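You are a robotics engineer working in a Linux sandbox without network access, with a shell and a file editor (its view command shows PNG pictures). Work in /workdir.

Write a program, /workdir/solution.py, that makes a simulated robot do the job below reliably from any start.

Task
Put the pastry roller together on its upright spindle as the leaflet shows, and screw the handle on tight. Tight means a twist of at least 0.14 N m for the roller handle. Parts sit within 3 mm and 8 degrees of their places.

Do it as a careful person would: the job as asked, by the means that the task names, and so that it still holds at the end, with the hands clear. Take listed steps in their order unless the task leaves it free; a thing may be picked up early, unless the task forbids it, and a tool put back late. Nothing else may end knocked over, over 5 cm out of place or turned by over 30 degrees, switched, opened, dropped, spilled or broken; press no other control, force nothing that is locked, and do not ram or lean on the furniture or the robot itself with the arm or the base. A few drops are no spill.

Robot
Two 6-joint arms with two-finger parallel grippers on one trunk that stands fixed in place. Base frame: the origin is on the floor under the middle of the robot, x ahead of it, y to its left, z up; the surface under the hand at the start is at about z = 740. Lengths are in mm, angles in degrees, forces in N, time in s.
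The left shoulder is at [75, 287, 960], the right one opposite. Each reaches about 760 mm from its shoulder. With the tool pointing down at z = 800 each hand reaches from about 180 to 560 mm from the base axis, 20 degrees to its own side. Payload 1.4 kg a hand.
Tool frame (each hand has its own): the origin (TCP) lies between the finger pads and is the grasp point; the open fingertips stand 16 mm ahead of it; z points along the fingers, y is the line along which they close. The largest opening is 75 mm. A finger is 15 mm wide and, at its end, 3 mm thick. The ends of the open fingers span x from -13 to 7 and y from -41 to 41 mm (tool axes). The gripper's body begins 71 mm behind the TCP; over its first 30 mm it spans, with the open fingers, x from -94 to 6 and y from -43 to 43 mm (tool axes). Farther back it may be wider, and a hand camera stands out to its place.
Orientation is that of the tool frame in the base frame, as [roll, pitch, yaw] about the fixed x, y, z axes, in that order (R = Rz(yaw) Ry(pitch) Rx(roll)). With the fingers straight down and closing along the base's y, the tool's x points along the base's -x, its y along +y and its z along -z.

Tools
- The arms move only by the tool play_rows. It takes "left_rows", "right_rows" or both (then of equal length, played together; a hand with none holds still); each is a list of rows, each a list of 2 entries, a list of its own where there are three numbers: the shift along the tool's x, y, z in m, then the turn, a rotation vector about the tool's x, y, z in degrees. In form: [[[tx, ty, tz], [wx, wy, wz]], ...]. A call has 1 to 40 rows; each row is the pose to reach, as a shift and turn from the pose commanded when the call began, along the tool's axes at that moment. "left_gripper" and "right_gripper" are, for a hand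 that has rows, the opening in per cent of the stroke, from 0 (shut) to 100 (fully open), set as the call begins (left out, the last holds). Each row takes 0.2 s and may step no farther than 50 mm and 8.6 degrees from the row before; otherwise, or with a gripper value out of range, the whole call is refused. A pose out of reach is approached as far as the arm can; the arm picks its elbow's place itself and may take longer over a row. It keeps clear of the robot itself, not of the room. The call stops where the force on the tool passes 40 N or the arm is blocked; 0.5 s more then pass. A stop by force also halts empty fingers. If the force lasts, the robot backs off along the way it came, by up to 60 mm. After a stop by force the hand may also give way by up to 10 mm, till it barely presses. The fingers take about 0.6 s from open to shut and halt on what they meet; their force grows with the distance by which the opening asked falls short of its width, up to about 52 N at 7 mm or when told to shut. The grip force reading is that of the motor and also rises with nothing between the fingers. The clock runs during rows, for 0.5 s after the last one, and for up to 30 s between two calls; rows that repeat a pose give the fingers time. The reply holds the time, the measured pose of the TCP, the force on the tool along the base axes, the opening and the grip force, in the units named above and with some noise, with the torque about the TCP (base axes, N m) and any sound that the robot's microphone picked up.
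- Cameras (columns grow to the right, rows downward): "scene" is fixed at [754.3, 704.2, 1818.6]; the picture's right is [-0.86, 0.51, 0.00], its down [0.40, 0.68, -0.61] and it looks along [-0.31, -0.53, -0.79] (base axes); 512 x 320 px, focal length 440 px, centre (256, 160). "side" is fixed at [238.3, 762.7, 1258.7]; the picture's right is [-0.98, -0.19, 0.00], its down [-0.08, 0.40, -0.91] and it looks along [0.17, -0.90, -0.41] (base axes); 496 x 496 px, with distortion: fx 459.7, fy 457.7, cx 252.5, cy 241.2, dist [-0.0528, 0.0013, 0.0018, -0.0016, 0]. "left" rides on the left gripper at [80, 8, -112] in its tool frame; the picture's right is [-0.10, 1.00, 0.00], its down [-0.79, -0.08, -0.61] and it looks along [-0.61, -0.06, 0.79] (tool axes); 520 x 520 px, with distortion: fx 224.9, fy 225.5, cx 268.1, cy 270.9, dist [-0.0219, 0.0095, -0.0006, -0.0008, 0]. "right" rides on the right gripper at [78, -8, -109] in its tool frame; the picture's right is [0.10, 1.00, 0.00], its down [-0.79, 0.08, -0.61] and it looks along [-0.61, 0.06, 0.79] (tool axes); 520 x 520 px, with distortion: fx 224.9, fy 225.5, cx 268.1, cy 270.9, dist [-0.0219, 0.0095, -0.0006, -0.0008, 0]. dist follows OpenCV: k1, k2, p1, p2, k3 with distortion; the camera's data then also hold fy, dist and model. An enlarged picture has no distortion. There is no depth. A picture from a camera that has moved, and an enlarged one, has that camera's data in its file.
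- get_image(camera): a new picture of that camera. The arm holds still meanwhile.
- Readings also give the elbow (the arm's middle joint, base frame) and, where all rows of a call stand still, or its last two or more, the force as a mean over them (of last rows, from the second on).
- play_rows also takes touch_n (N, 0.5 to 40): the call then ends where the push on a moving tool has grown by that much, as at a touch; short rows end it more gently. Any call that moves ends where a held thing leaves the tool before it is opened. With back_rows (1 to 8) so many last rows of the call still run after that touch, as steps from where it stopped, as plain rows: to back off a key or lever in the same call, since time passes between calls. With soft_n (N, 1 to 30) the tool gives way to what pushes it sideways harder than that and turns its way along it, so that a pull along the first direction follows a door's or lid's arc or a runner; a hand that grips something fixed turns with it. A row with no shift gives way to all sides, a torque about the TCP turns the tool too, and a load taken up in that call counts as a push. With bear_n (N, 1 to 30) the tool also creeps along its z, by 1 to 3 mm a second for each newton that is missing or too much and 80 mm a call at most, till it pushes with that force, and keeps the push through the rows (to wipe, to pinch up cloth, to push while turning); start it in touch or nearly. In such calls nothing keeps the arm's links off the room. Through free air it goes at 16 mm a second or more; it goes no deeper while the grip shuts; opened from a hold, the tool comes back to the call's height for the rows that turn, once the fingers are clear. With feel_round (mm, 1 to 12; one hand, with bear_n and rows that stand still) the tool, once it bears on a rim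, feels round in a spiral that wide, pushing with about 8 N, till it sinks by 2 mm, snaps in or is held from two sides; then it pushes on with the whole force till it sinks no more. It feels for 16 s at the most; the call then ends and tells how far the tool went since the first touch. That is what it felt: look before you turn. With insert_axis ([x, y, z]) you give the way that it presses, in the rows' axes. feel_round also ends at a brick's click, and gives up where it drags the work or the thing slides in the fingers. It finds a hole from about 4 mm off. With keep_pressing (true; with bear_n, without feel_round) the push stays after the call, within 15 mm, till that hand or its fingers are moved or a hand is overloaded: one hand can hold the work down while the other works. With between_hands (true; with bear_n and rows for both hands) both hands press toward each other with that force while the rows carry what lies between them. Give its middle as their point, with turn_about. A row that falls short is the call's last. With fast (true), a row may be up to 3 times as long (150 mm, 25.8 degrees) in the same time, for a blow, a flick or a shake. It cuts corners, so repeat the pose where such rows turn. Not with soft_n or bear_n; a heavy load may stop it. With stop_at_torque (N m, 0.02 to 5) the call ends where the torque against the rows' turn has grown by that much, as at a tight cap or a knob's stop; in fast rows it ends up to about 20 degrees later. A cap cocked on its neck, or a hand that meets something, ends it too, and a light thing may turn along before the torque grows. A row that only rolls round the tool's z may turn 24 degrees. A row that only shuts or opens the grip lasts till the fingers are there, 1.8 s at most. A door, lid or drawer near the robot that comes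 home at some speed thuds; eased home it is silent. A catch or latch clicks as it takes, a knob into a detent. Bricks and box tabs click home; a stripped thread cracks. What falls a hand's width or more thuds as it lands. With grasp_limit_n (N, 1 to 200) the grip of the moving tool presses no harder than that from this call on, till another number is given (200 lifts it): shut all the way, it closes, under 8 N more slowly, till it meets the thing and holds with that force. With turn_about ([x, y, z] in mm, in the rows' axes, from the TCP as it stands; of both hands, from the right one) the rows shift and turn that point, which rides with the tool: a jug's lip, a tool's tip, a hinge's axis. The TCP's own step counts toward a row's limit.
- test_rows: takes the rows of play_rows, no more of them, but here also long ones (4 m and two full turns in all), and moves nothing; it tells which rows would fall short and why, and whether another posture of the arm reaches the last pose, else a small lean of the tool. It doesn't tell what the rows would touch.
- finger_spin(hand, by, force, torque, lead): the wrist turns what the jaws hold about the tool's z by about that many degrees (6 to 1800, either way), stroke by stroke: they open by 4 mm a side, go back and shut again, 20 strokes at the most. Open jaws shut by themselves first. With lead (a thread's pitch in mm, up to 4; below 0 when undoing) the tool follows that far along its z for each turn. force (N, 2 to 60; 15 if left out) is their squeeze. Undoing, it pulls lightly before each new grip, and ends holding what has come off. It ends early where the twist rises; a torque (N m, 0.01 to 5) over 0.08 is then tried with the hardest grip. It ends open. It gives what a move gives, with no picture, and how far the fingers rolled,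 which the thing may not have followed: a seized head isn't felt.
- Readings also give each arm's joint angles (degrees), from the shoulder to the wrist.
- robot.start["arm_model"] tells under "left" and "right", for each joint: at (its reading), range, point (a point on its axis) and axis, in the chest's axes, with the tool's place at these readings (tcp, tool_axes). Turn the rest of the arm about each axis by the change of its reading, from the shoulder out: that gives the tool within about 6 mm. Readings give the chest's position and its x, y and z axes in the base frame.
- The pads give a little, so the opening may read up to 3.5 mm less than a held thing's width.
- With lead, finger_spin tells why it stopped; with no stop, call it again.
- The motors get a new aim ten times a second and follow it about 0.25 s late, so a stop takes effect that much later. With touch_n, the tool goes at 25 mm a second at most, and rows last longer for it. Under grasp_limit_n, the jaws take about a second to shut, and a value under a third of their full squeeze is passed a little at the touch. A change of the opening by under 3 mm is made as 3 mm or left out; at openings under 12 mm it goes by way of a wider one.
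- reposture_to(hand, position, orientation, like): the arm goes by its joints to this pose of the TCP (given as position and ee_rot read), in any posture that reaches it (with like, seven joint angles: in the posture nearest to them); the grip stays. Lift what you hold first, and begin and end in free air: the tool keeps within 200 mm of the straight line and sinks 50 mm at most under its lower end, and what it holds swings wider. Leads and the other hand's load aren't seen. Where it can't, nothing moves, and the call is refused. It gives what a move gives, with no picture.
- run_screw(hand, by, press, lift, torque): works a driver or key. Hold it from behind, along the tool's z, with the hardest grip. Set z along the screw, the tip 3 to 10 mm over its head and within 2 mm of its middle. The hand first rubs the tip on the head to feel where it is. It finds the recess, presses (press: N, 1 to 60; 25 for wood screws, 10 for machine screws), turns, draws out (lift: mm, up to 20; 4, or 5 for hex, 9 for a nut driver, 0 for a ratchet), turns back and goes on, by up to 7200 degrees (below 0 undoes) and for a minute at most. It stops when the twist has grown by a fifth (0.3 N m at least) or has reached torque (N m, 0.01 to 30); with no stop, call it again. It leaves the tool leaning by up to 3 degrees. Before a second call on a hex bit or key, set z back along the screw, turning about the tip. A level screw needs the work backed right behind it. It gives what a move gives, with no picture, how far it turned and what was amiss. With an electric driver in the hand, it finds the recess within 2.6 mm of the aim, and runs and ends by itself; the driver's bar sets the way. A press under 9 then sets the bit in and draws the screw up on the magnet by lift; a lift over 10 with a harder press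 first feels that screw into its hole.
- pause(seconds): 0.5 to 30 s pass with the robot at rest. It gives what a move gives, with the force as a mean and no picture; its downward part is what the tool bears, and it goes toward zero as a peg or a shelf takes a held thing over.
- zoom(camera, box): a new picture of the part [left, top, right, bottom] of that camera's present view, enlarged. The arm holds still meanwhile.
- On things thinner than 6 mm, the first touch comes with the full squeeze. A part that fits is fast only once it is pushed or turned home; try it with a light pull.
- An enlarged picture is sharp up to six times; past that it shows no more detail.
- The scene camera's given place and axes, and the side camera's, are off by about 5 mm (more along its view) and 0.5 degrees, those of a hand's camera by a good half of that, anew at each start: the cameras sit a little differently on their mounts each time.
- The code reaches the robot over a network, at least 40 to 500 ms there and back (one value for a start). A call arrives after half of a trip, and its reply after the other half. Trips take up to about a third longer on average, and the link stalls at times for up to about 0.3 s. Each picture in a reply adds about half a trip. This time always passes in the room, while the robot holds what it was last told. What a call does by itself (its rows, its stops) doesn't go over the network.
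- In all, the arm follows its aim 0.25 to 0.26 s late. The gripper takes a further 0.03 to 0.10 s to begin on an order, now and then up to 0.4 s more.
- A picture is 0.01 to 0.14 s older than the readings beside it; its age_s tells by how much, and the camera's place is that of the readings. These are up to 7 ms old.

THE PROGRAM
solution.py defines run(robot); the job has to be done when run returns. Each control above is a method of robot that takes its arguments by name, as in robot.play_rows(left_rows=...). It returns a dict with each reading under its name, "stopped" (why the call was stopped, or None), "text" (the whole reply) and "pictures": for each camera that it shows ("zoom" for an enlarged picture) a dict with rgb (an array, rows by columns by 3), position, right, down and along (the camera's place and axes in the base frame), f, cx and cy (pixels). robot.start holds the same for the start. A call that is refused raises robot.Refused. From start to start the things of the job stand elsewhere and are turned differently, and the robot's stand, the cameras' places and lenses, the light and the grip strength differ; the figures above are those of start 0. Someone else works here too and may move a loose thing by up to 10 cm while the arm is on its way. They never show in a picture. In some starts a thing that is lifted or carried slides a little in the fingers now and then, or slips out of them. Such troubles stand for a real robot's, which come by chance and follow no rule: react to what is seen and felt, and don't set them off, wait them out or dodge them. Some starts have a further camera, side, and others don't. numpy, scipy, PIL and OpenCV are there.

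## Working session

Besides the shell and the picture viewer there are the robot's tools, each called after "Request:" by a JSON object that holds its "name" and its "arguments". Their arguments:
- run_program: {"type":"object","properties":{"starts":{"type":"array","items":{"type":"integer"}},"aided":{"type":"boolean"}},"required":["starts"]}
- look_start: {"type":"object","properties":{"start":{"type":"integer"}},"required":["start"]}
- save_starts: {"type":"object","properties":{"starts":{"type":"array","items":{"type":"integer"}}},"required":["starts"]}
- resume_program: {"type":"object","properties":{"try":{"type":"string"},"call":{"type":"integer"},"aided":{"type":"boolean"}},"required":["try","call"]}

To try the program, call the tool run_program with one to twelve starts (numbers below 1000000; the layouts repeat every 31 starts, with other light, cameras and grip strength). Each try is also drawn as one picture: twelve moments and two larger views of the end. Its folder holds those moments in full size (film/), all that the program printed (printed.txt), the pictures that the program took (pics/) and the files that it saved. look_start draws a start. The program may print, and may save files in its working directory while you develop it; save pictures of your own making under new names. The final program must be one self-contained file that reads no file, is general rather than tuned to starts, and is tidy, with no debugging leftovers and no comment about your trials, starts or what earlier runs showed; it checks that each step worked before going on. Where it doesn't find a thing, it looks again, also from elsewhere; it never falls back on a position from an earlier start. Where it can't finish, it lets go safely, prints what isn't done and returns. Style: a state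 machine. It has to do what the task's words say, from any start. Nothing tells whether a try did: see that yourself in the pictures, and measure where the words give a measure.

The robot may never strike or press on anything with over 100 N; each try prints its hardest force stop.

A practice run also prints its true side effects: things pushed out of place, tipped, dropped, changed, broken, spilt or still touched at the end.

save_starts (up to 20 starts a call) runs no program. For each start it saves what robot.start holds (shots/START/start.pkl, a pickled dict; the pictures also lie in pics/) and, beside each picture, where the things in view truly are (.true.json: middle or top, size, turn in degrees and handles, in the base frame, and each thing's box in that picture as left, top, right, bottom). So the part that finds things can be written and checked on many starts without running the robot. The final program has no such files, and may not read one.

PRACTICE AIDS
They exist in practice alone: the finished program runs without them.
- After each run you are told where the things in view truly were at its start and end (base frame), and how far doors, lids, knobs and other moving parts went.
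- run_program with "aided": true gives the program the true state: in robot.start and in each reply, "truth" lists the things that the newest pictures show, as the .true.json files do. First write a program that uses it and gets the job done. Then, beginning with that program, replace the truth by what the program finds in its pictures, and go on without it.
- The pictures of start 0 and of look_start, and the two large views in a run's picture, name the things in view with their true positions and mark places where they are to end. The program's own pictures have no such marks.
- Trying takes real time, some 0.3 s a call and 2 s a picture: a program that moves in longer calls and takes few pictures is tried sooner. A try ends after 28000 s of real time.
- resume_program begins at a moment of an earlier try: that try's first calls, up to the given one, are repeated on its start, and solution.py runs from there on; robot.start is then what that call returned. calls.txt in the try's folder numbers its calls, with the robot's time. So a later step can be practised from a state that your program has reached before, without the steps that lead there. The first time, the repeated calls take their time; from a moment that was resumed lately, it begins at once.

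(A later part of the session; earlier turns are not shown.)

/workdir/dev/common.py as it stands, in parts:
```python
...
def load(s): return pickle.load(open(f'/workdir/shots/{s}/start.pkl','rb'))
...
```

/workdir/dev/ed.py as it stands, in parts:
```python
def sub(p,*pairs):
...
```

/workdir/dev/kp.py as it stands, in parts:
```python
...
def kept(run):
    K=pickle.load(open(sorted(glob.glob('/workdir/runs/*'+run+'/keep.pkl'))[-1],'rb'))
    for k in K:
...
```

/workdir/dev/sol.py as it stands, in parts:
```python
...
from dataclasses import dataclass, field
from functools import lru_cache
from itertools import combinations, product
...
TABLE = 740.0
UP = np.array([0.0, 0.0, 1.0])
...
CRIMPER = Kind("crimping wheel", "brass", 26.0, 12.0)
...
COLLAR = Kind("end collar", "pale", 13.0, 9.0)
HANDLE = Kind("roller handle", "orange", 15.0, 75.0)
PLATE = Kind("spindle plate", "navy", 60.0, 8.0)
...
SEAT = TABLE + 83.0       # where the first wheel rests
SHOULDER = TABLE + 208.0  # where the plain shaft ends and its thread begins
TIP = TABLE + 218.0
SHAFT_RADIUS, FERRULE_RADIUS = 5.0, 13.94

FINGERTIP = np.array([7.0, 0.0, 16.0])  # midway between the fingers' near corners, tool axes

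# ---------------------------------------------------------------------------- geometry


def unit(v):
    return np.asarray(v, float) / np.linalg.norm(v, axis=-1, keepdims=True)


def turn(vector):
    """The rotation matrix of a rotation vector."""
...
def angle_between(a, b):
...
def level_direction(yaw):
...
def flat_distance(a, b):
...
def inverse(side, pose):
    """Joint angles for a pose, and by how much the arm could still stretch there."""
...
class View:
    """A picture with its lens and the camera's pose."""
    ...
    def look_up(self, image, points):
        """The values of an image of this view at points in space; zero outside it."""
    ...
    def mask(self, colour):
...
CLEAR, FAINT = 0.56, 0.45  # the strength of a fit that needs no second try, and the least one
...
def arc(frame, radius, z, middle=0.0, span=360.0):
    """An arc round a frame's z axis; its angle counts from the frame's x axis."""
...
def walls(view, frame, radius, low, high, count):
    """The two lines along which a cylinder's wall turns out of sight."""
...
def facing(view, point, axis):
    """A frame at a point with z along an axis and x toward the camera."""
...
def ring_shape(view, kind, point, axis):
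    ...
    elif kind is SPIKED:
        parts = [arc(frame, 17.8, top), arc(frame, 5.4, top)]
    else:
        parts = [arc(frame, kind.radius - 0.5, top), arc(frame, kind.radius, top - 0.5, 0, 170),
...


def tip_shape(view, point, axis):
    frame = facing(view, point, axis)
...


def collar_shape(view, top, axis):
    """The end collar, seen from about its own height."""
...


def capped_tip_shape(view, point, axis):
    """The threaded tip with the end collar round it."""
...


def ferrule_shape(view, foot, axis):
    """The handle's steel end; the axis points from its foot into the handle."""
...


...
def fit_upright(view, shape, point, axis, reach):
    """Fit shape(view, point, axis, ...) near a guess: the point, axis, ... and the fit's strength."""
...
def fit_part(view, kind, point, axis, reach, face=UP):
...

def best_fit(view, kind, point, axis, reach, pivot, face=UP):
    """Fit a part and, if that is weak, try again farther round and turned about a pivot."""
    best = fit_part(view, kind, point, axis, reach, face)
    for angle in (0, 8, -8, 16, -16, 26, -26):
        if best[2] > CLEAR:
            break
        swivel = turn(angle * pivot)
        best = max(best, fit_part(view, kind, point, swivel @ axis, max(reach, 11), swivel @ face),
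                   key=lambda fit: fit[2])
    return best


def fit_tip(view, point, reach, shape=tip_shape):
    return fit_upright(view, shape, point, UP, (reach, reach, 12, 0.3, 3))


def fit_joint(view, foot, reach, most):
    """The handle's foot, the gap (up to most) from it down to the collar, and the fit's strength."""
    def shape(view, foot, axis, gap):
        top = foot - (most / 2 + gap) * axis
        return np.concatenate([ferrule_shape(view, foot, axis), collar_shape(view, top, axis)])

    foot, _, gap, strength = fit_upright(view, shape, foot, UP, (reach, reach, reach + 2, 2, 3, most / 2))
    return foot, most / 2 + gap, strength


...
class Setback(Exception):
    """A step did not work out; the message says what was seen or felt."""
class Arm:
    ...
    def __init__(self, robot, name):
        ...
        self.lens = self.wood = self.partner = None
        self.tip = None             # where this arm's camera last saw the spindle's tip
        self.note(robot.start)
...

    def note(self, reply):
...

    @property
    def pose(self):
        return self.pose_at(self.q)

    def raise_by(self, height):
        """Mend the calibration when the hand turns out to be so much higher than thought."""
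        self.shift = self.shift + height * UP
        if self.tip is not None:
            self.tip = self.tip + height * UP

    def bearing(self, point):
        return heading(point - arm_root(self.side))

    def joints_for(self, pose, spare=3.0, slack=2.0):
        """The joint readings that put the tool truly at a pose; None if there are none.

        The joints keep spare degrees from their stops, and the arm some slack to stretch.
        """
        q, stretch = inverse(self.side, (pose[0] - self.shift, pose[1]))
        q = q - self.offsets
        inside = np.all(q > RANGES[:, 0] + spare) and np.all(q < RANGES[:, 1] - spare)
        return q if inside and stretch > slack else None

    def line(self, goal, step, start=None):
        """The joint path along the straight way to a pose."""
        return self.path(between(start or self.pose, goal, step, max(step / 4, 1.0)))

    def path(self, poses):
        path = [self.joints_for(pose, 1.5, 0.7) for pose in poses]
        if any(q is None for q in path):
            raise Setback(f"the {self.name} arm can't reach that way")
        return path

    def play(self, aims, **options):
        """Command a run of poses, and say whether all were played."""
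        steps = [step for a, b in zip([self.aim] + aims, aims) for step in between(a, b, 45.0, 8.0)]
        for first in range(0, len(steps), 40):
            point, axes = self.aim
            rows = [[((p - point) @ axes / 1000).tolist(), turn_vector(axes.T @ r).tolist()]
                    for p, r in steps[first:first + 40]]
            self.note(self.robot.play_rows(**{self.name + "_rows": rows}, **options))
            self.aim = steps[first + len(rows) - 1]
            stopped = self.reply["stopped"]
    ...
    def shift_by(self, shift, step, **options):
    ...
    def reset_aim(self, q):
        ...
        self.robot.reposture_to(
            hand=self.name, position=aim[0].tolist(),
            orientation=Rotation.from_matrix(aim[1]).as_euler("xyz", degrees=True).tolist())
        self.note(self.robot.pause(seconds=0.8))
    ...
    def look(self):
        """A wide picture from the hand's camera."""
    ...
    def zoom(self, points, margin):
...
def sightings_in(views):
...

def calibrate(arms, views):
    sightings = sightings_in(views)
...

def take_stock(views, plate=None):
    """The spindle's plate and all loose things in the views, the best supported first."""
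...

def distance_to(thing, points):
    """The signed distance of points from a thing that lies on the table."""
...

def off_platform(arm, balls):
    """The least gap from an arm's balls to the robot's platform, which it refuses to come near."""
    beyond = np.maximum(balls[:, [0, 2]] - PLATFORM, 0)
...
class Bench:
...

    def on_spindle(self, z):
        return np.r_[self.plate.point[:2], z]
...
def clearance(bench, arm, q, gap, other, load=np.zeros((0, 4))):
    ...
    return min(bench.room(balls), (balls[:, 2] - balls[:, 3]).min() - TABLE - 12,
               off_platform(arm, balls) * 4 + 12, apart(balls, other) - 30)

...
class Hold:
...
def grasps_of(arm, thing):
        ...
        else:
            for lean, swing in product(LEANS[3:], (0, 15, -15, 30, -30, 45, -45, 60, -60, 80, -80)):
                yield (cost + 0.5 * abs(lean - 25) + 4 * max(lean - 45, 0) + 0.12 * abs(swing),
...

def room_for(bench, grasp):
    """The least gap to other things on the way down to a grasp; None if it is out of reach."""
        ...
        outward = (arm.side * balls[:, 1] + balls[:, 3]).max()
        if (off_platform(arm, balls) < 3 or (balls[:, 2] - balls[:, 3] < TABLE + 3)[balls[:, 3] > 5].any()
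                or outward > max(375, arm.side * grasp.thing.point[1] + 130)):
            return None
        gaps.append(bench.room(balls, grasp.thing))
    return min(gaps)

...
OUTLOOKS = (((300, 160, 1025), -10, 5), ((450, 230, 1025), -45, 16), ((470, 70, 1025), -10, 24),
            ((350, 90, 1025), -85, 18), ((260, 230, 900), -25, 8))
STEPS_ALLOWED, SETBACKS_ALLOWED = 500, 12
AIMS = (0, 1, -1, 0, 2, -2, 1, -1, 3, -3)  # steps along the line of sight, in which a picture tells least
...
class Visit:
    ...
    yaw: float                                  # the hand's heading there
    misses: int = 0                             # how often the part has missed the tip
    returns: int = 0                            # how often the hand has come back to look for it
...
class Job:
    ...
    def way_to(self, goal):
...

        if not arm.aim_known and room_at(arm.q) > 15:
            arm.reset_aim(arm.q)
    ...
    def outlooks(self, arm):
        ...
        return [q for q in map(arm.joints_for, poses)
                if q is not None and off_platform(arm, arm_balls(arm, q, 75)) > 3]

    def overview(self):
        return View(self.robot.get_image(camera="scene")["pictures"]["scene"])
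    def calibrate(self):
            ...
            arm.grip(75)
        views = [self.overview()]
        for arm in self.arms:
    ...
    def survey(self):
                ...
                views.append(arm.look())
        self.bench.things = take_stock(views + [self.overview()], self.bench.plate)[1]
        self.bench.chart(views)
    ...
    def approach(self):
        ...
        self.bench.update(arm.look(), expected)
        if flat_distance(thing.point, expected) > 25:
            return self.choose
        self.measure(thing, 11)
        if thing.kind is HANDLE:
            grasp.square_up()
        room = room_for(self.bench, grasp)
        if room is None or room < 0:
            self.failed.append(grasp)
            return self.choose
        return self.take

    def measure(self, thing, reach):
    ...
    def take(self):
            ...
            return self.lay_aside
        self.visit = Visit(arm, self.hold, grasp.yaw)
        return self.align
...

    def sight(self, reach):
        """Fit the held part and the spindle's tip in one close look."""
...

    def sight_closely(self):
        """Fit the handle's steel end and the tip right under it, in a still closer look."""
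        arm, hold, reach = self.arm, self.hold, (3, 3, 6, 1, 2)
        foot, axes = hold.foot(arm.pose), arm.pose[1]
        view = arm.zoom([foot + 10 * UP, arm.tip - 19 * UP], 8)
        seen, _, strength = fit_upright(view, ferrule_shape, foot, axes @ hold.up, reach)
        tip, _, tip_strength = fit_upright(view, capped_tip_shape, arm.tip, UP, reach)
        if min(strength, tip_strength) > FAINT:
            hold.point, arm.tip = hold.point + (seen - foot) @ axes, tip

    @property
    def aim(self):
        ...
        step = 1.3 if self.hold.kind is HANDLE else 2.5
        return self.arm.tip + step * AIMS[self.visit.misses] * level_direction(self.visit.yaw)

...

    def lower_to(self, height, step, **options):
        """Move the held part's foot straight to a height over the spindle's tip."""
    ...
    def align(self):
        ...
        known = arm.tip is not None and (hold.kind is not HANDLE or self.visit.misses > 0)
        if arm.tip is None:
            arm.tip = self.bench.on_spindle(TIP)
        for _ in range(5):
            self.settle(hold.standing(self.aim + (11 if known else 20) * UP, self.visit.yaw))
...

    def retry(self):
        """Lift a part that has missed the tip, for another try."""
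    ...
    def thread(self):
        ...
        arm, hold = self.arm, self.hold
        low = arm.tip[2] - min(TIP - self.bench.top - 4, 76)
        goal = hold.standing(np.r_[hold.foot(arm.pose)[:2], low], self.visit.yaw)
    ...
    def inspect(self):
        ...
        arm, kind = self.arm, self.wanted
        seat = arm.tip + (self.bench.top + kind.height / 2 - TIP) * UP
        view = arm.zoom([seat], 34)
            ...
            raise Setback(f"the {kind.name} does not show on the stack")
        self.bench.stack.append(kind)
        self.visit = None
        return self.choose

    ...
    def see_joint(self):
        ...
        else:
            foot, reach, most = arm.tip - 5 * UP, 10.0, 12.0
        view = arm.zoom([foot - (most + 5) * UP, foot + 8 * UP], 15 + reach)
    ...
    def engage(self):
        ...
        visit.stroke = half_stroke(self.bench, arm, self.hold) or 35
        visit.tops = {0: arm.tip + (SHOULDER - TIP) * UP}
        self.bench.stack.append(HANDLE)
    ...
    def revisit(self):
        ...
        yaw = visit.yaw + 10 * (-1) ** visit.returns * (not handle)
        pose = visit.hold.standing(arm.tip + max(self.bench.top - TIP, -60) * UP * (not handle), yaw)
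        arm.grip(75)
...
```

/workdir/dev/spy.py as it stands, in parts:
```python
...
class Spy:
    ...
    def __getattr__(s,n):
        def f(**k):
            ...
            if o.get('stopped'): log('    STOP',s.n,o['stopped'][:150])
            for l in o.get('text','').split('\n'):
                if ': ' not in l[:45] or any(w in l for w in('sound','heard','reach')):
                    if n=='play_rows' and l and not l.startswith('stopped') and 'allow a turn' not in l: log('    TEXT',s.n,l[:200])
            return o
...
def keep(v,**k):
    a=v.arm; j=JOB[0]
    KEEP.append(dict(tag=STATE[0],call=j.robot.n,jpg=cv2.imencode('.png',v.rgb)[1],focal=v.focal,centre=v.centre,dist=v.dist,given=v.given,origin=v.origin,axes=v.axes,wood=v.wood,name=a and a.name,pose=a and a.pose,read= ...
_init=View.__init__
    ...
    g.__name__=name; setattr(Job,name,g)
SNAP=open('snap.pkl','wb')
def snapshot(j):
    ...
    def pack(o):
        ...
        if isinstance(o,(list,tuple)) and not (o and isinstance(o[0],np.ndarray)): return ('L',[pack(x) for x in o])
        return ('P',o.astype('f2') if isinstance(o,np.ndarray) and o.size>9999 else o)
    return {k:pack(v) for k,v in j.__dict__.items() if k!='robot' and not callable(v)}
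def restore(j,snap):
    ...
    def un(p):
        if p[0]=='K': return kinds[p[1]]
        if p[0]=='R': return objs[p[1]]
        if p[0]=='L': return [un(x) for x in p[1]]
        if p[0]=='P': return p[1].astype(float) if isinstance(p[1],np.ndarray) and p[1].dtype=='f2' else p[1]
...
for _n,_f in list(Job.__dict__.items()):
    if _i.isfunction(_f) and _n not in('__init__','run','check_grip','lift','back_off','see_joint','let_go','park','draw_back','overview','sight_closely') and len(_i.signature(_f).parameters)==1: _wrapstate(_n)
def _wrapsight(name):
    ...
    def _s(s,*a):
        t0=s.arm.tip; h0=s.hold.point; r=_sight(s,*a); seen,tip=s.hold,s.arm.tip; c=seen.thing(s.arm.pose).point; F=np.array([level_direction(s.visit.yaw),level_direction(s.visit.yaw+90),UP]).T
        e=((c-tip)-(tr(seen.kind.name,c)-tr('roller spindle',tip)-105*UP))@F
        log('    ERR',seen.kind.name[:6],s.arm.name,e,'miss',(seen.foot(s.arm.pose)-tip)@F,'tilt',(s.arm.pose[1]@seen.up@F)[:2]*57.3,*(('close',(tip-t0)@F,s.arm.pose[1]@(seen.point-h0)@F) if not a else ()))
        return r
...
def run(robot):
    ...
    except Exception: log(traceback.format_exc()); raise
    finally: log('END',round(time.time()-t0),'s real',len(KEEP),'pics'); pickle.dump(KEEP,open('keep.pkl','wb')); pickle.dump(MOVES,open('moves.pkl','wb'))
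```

```bash
cd /workdir/dev; python - <<'E'
from ed import sub
sub('src/b_zoom.py',
 ('''        parts = [arc(frame, 17.8, top), arc(frame, 5.4, top)]
''','''        parts = [arc(frame, 17.8, top), arc(frame, 18.0, 0.2 - top, 0, 80), arc(frame, 5.4, top)]
'''),
 (('def tip_shape','def collar_shape'),''),
 (('def capped_tip_shape','def ferrule_shape'),'''def tip_shape(view, point, axis, stack):
    """The spindle's threaded tip, with the bare shaft or the top of the stack below it."""
    frame, top = facing(view, point, axis), top_of(stack) - TIP
    if COLLAR in stack:
        return np.concatenate([arc(frame, 3.0, 0, 0, 160), walls(view, frame, 3.7, -7.5, -2.5, 3),
                               collar_shape(view, point + top * axis, axis)])
    low = max(top + 2, -36)
    parts = [arc(frame, 3.0, 0), arc(frame, SHAFT_RADIUS, -9.2, 0, 170), arc(frame, 3.95, -8, 0, 120),
             walls(view, frame, 3.95, -7, -2, 2), walls(view, frame, SHAFT_RADIUS, low, -10, int(-low / 6))]
    if top > -35:
        parts.append(arc(frame, 12.6 if stack[-1] is CRIMPER else stack[-1].radius - 0.5, top, 0, 280))
    return np.concatenate(parts)


'''),
 (('def best_fit','def fit_joint'),'''def best_fit(view, kind, point, axis, reach, pivot, face=UP):
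    """Fit a part and, if that is weak, try again farther round and turned about a pivot."""
    best = fit_part(view, kind, point, axis, reach, face)
    for angle in (0, 8, -8, 16, -16, 26, -26):
        swivel = turn(angle * pivot)
        edge_on = kind is not HANDLE and angle_between(swivel @ axis, view.origin - point) > 83
        if best[2] < CLEAR and not edge_on:
            other = fit_part(view, kind, point, swivel @ axis, max(reach, 11), swivel @ face)
            if other[2] > best[2] + 0.04:
                best = other
    return best


def fit_tip(view, point, reach, stack):
    return fit_upright(view, partial(tip_shape, stack=stack), point, UP, (reach, reach, reach + 2, 0.3, 3))


def weigh_depth(view, seen, expected, trust):
    """The point on the line of sight to seen whose distance lies between that seen and that expected."""
    share = trust + (1 - trust) * flat_distance(expected, view.origin) / flat_distance(seen, view.origin)
    return view.origin + share * (seen - view.origin)


'''))
sub('src/a_geom.py',('import lru_cache','import lru_cache, partial'),
 ('''near corners, tool axes
''','''near corners, tool axes
LENS = np.array([80.0, 0.0, -111.0])    # about where the hand's camera is


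def top_of(stack):
    """The height to which some parts reach on the spindle."""
    return SEAT + sum(kind.height for kind in stack)

'''))
sub('src/c_arm.py',
 ('''            self.note(self.robot.play_rows(**{self.name + "_rows": rows}, **options))
''','''            order = {self.name + "_rows": rows}
            if np.abs(rows).max() > 1e-6 and "fall short" in self.robot.test_rows(**order)["text"]:
                raise Setback(f"the {self.name} arm would fall short of a pose")
            self.note(self.robot.play_rows(**order, **options))
'''),
 ('''            hand=self.name, position=aim[0].tolist(),
''','''            hand=self.name, position=aim[0].tolist(), like=list(self.reply[self.name + "_joint angles"]),
'''),
 ("# where this arm's camera last saw the spindle's tip","# where the spindle's tip was when this arm last put a part on"))
sub('src/d_survey.py',
 (('def take_stock','def distance_to'),'''def shows_bare(view, thing):
    """Whether a view shows nothing but wood where a thing should be."""
    rim = [thing.point + 0.75 * min(thing.kind.radius, 18) * level_direction(yaw) for yaw in range(0, 360, 30)]
    return view.look_up(view.mask("wood"), rim).mean() > 0.8


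def take_stock(views, plate=None):
    """The spindle's plate and all loose things on which the views agree, the best supported first."""
    sightings = sightings_in(views)
    plates = gather([s for s in sightings if s.kind is PLATE], 25.0)
    if plate is None and plates:
        plate = thing_of(plates[0])
    if plate is None:
        return None, []
    loose = [s for s in sightings if s.kind is not PLATE and not before_spindle(s.view, s.point, plate.point)]
    things = []
    for group in gather(loose, 18.0):
        thing = thing_of(group)
        if (len(group) >= min(2, len(views)) and len(group) > sum(shows_bare(view, thing) for view in views)
                and all(room_between(thing, other) > -5 for other in things + [plate])):
            things.append(thing)
    return plate, things


'''))
sub('src/e_room.py',
 (('    @property\n    def top','    def on_spindle'),'''    @property
    def top(self):
        return top_of(self.stack)

'''),
 ('''def off_platform(arm, balls):
    """The least gap from an arm's balls to the robot's platform, which it refuses to come near."""''','''def off_platform(balls):
    """The least gap from balls to the robot's own platform."""'''),
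 ('off_platform(arm, balls) * 4 + 12','off_platform(balls) - 4'))
sub('src/f_plan.py',
 ('''product(LEANS[3:], (0, 15, -15, 30, -30, 45, -45, 60, -60, 80, -80))''','''product(LEANS, range(-105, 106, 15))'''),
 ('''        if (off_platform(arm, balls) < 3 or (balls[:, 2] - balls[:, 3] < TABLE + 3)[balls[:, 3] > 5].any()
''','''        if (off_platform(balls) < 17 or not in_sight(grasp.thing, grasp.pose(above))
                or (balls[:, 2] - balls[:, 3] < TABLE + 3)[balls[:, 3] > 5].any()
'''),
 ('''        gaps.append(bench.room(balls, grasp.thing))
''','''        gaps += [bench.room(balls, grasp.thing), off_platform(balls) - 14]
'''),
 ('''def room_for''','''def in_sight(thing, pose):
    """Whether the hand's camera sees a thing past the edge of the robot's platform."""
    ray = np.linspace(pose[0] + pose[1] @ LENS, thing.point - [thing.kind.radius, 0, 0], 15)
    ray = ray[ray[:, 2] > PLATFORM[1] - 30]
    return len(ray) == 0 or off_platform(np.c_[ray, np.zeros(len(ray))]) > 8


def room_for'''))
sub('src/g_job.py',
 ('''((350, 90, 1025), -85, 18), ((260, 230, 900), -25, 8))''','''((350, 90, 1025), -85, 18), ((340, 190, 1025), -122, 14), ((260, 230, 900), -25, 8))'''),
 ('STEPS_ALLOWED, SETBACKS_ALLOWED = 500, 12','STEPS_ALLOWED, SETBACKS_ALLOWED = 600, 24'),
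 ('''    misses: int = 0 ''','''    tip: np.ndarray                             # where this arm sees the spindle's tip
    misses: int = 0 '''),
 ('''        if not arm.aim_known and room_at(arm.q) > 15:''','''        if not arm.aim_known and room_at(arm.q) > 25 and inverse(arm.side, arm.read)[1] > 30:'''),
 ('off_platform(arm, arm_balls(arm, q, 75)) > 3]','off_platform(arm_balls(arm, q, 75)) > 20]'),
 (('    def overview','    def calibrate'),'''    def overviews(self):
        return [View(self.robot.get_image(camera=name)["pictures"][name])
                for name in ("scene", "side") if name in self.robot.start["pictures"]]

'''),
 ('views = [self.overview()]','views = self.overviews()'),
 ('views + [self.overview()]','views + self.overviews()'),
 ('''        if flat_distance(thing.point, expected) > 25:
            return self.choose
        self.measure(thing, 11)
        if thing.kind is HANDLE:
            grasp.square_up()
        room = room_for(self.bench, grasp)
        if room is None or room < 0:
            self.failed.append(grasp)
            return self.choose
        return self.take
''','''        if flat_distance(thing.point, expected) < 25:
            self.measure(thing, 11)
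            if thing.kind is HANDLE:
                grasp.square_up()
            if (room_for(self.bench, grasp) or 0) > 0:
                return self.take
        self.failed.append(grasp)
        return self.choose
'''),
 ('Visit(arm, self.hold, grasp.yaw)','Visit(arm, self.hold, grasp.yaw, self.expected_tip)'),
 (('    def sight(self, reach)','    def sight_closely'),'''    @property
    def expected_tip(self):
        return self.bench.on_spindle(TIP) if self.arm.tip is None else self.arm.tip

    def sight(self):
        """Fit the held part and the spindle's tip in one close look."""
        arm, hold, visit = self.arm, self.hold, self.visit
        part, axes, handle = hold.thing(arm.pose), arm.pose[1], hold.kind is HANDLE
        top, low, reach = (25, 14, 12) if handle else (4, 24, 11 if arm.tip is None else 8)
        view = arm.zoom([part.point + top * UP, visit.tip - low * UP], 12 + reach)
        point, axis, strength = best_fit(view, hold.kind, part.point, part.axis, 5, axes[:, 1],
                                         axes @ hold.lay)
        if strength < FAINT:
            raise Setback(f"the {hold.kind.name} does not show in the fingers")
        if not handle and np.linalg.norm(weigh_depth(view, point, part.point, 0) - part.point) < 2.5:
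            point = weigh_depth(view, point, part.point, 0.25)  # it has not slid since it was taken
        hold.point, hold.axis = (point - arm.pose[0]) @ axes, axis @ axes
        tip, _, strength = fit_tip(view, self.expected_tip, reach, self.bench.stack)
        if strength < FAINT:
            arm.tip = None
            raise Setback("the spindle's tip does not show")
        visit.tip = weigh_depth(view, tip, self.expected_tip, 1.0 if handle or arm.tip is None else 0.6)

'''),
 ('''        arm, hold, reach = self.arm, self.hold, (3, 3, 6, 1, 2)
        foot, axes = hold.foot(arm.pose), arm.pose[1]
        view = arm.zoom([foot + 10 * UP, arm.tip - 19 * UP], 8)
        seen, _, strength = fit_upright(view, ferrule_shape, foot, axes @ hold.up, reach)
        tip, _, tip_strength = fit_upright(view, capped_tip_shape, arm.tip, UP, reach)
        if min(strength, tip_strength) > FAINT:
            hold.point, arm.tip = hold.point + (seen - foot) @ axes, tip
''','''        arm, hold, visit = self.arm, self.hold, self.visit
        foot, axes = hold.foot(arm.pose), arm.pose[1]
        view = arm.zoom([foot + 10 * UP, visit.tip - 19 * UP], 8)
        seen, _, strength = fit_upright(view, ferrule_shape, foot, axes @ hold.up, (3, 3, 6, 1, 2))
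        tip, _, tip_strength = fit_tip(view, visit.tip, 3.5, self.bench.stack)
        if min(strength, tip_strength) > FAINT:
            hold.point, visit.tip = hold.point + (seen - foot) @ axes, tip
'''),
 ('return self.arm.tip + step * AIMS','return self.visit.tip + step * AIMS'),
 (('    def lower_to','    def retry'),'''    @property
    def height(self):
        """How high the held part's foot stands over the spindle's tip."""
        return (self.hold.foot(self.arm.pose) - self.visit.tip)[2]

    def lower_to(self, height, step, **options):
        self.arm.shift_by((height - self.height) * UP, step, **options)
        self.check_grip()

    def align(self):
        """Bring the held part upright over the spindle's tip, so high that it does not hide it."""
        arm, hold = self.arm, self.hold
        height = 10 + 0.6 * hold.kind.radius
        for _ in range(6):
            self.settle(hold.standing(self.aim + height * UP, self.visit.yaw))
            self.check_grip()
            if self.height < height - 5:
                continue
            self.sight()
            if (flat_distance(hold.foot(arm.pose), self.aim) < 6 and self.height > height - 8
                    and angle_between(arm.pose[1] @ hold.up, UP) < 3 and self.centre(self.aim) < 2):
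                return self.enter
        raise Setback(f"the {hold.kind.name} did not come over the spindle's tip")

    def enter(self):
        """Lower the part over the tip; the handle, which has little play, after another look."""
        handle = self.hold.kind is HANDLE
        if self.height > 7:
            self.lower_to(5.0, 3.0)
        if handle:
            self.sight_closely()
        self.centre(self.aim)
        self.lower_to(-7.0, 1.5, touch_n=18)
        if handle:
            return self.engage if self.see_joint()[1] < ENTERED else self.retry
        return self.thread if self.height < -4 else self.retry

'''),
 ('low = arm.tip[2] - min(','low = self.visit.tip[2] - min('),
 ('seat = arm.tip + (self.bench.top','seat = self.visit.tip + (self.bench.top'),
 ('''        self.bench.stack.append(kind)
        self.visit = None
''','''        self.bench.stack.append(kind)
        arm.tip, self.visit = self.visit.tip, None
'''),
 ('foot, reach, most = arm.tip - 5 * UP','foot, reach, most = self.visit.tip - 5 * UP'),
 ('{0: arm.tip + (SHOULDER','{0: visit.tip + (SHOULDER'),
 ('''        if arm.tip is None:
            arm.tip = self.bench.on_spindle(TIP)
        yaw =''','''        yaw ='''),
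 ('visit.hold.standing(arm.tip + max(','visit.hold.standing(visit.tip + max('))
sub('spy.py',
 ("t0=s.arm.tip; h0=s.hold.point; r=_sight(s,*a); seen,tip=s.hold,s.arm.tip;","t0=s.visit.tip; h0=s.hold.point; r=_sight(s,*a); seen,tip=s.hold,s.visit.tip;"),
 ("if not a else ()))","if name!='sight' else ()))"),
 ("'overview','sight_closely')","'overviews','sight_closely','sight')"),
 ("jpg=cv2.imencode('.png',v.rgb)[1]","jpg=cv2.imencode('.webp',v.rgb,[cv2.IMWRITE_WEBP_QUALITY,101])[1]"),
 ("pickle.dump(KEEP,open('keep.pkl','wb'));","[pickle.dump(KEEP[i:i+60],open('keep%s.pkl'%(i//60 or ''),'wb')) for i in range(0,len(KEEP),60)];"),
 ("SNAP=open('snap.pkl','wb')","SNAP=open('snap.pkl','wb'); import zlib"),
 ("        return ('P',o.astype('f2') if isinstance(o,np.ndarray) and o.size>9999 else o)","        if isinstance(o,np.ndarray) and o.size>9999: return ('Z',o.shape,zlib.compress(np.diff(np.clip(o,-120,120).round().astype('i1').ravel(),prepend=np.int8(0)).tobytes()))\n        return ('P',o)"),
 ("        if p[0]=='R': return objs[p[1]]","        if p[0]=='R': return objs[p[1]]\n        if p[0]=='Z': return np.cumsum(np.frombuffer(zlib.decompress(p[2]),'i1'),dtype='i1').reshape(p[1]).astype(float)"),
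 ("            for l in o.get('text','').split('\\n'):","            if n=='test_rows' and 'short' in o['text']: log('    TEST',s.n,o['text'][:150])\n            for l in o.get('text','').split('\\n'):"),
 ("if n=='play_rows' and l and not l.startswith('stopped') and 'allow a turn' not in l:","if n=='play_rows' and l and not l.startswith('stopped') and ('allow a turn' not in l or 'out of reach' in l):"))
sub('kp.py',("    K=pickle.load(open(sorted(glob.glob('/workdir/runs/*'+run+'/keep.pkl'))[-1],'rb'))","    d=sorted(glob.glob('/workdir/runs/*'+run+'/keep.pkl'))[-1][:-4]; K=[k for f in sorted(glob.glob(d+'*.pkl'),key=lambda f:(len(f),f)) for k in pickle.load(open(f,'rb'))]"))
E
./build.sh spy.py; grep -n 'arm.tip\|capped\|off_platform' sol.py; python -c "
import pickle;print([k for k in pickle.load(open('/workdir/shots/0/start.pkl','rb'))])"; nproc; (python t14.py 0 5 9 14 17 > o1.txt &  python t14.py 19 20 21 25 28 29 > o2.txt; wait); cat o1.txt o2.txt
```

```text
960:def off_platform(balls):
1042:               off_platform(balls) - 4, apart(balls, other) - 30)
1212:    return len(ray) == 0 or off_platform(np.c_[ray, np.zeros(len(ray))]) > 8
1224:        if (off_platform(balls) < 17 or not in_sight(grasp.thing, grasp.pose(above))
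1228:        gaps += [bench.room(balls, grasp.thing), off_platform(balls) - 14]
1430:                if q is not None and off_platform(arm_balls(arm, q, 75)) > 20]
1570:        return self.bench.on_spindle(TIP) if self.arm.tip is None else self.arm.tip
1576:        top, low, reach = (25, 14, 12) if handle else (4, 24, 11 if arm.tip is None else 8)
1587:            arm.tip = None
1589:        visit.tip = weigh_depth(view, tip, self.expected_tip, 1.0 if handle or arm.tip is None else 0.6)
1678:        arm.tip, self.visit = self.visit.tip, None
['stopped', 'text', 'time_s', 'left_position', 'left_ee_rot', 'left_contact_force', 'left_ft_torque', 'left_finger_gap', 'left_grip_force', 'left_joint angles', 'left_elbow', 'right_position', 'right_ee_rot', 'right_contact_force', 'right_ft_torque', 'right_finger_gap', 'right_grip_force', 'right_joint angles', 'right_elbow', 'chest position', 'chest axes', 'pictures', 'arm_model']
2
0 l30 r25 r25 r25 r25 r35 l30 r25 r25 r25 r-15 rows 523 3s route max 0.2 med 0.07
5 l35 l40 l35 r35 r35 r40 l35 r48 r35 l35 r-5 rows 523 3s route max 0.2 med 0.06
9 l35 l35 r40 r40 r40 l51 l40 l35 l35 r40 r-5 rows 538 4s route max 0.2 med 0.08
14 r30 r30 r30 r30 r30 r35 r30 r30 r30 l53 r5 rows 484 3s route max 0.2 med 0.07
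17 l25 r15 l25 r25 l25 l45 r25 l-25* l25 r35 l25 r-10 rows 678 5s route max 0.2 med 0.09
19 r25 r25 r25 r25 r10 r25 r-20* r25 r25 l35(7) r25 l5(4) rows 543 4s route max 0.2 med 0.08
20 l40 l45 l40 r48 l40 r48 l40 l45 l40 l40 l45* l-10 rows 543 6s route max 0.2 med 0.08
21 r35 r35 r35 r35 r35 r35 r35 l53 r35 r35(7) r25* r-10 rows 541 4s route max 0.2 med 0.08
25 l25 r25 l25 r25 l25 r25 r48 l25 l25 l35 l-5(8) rows 556 3s route max 0.3 med 0.07
28 r35 r35 r35 r35 r40 r35(7) r48 r35 r35 r35 r5 rows 462 4s route max 0.1 med 0.07
29 l-15* l25 r25 l25 r25 l25 l25 r25 r25 l-25* l25 NONE[ 177. -168.  744.] r-10 rows 602 4s route max 0.3 med 0.09
```

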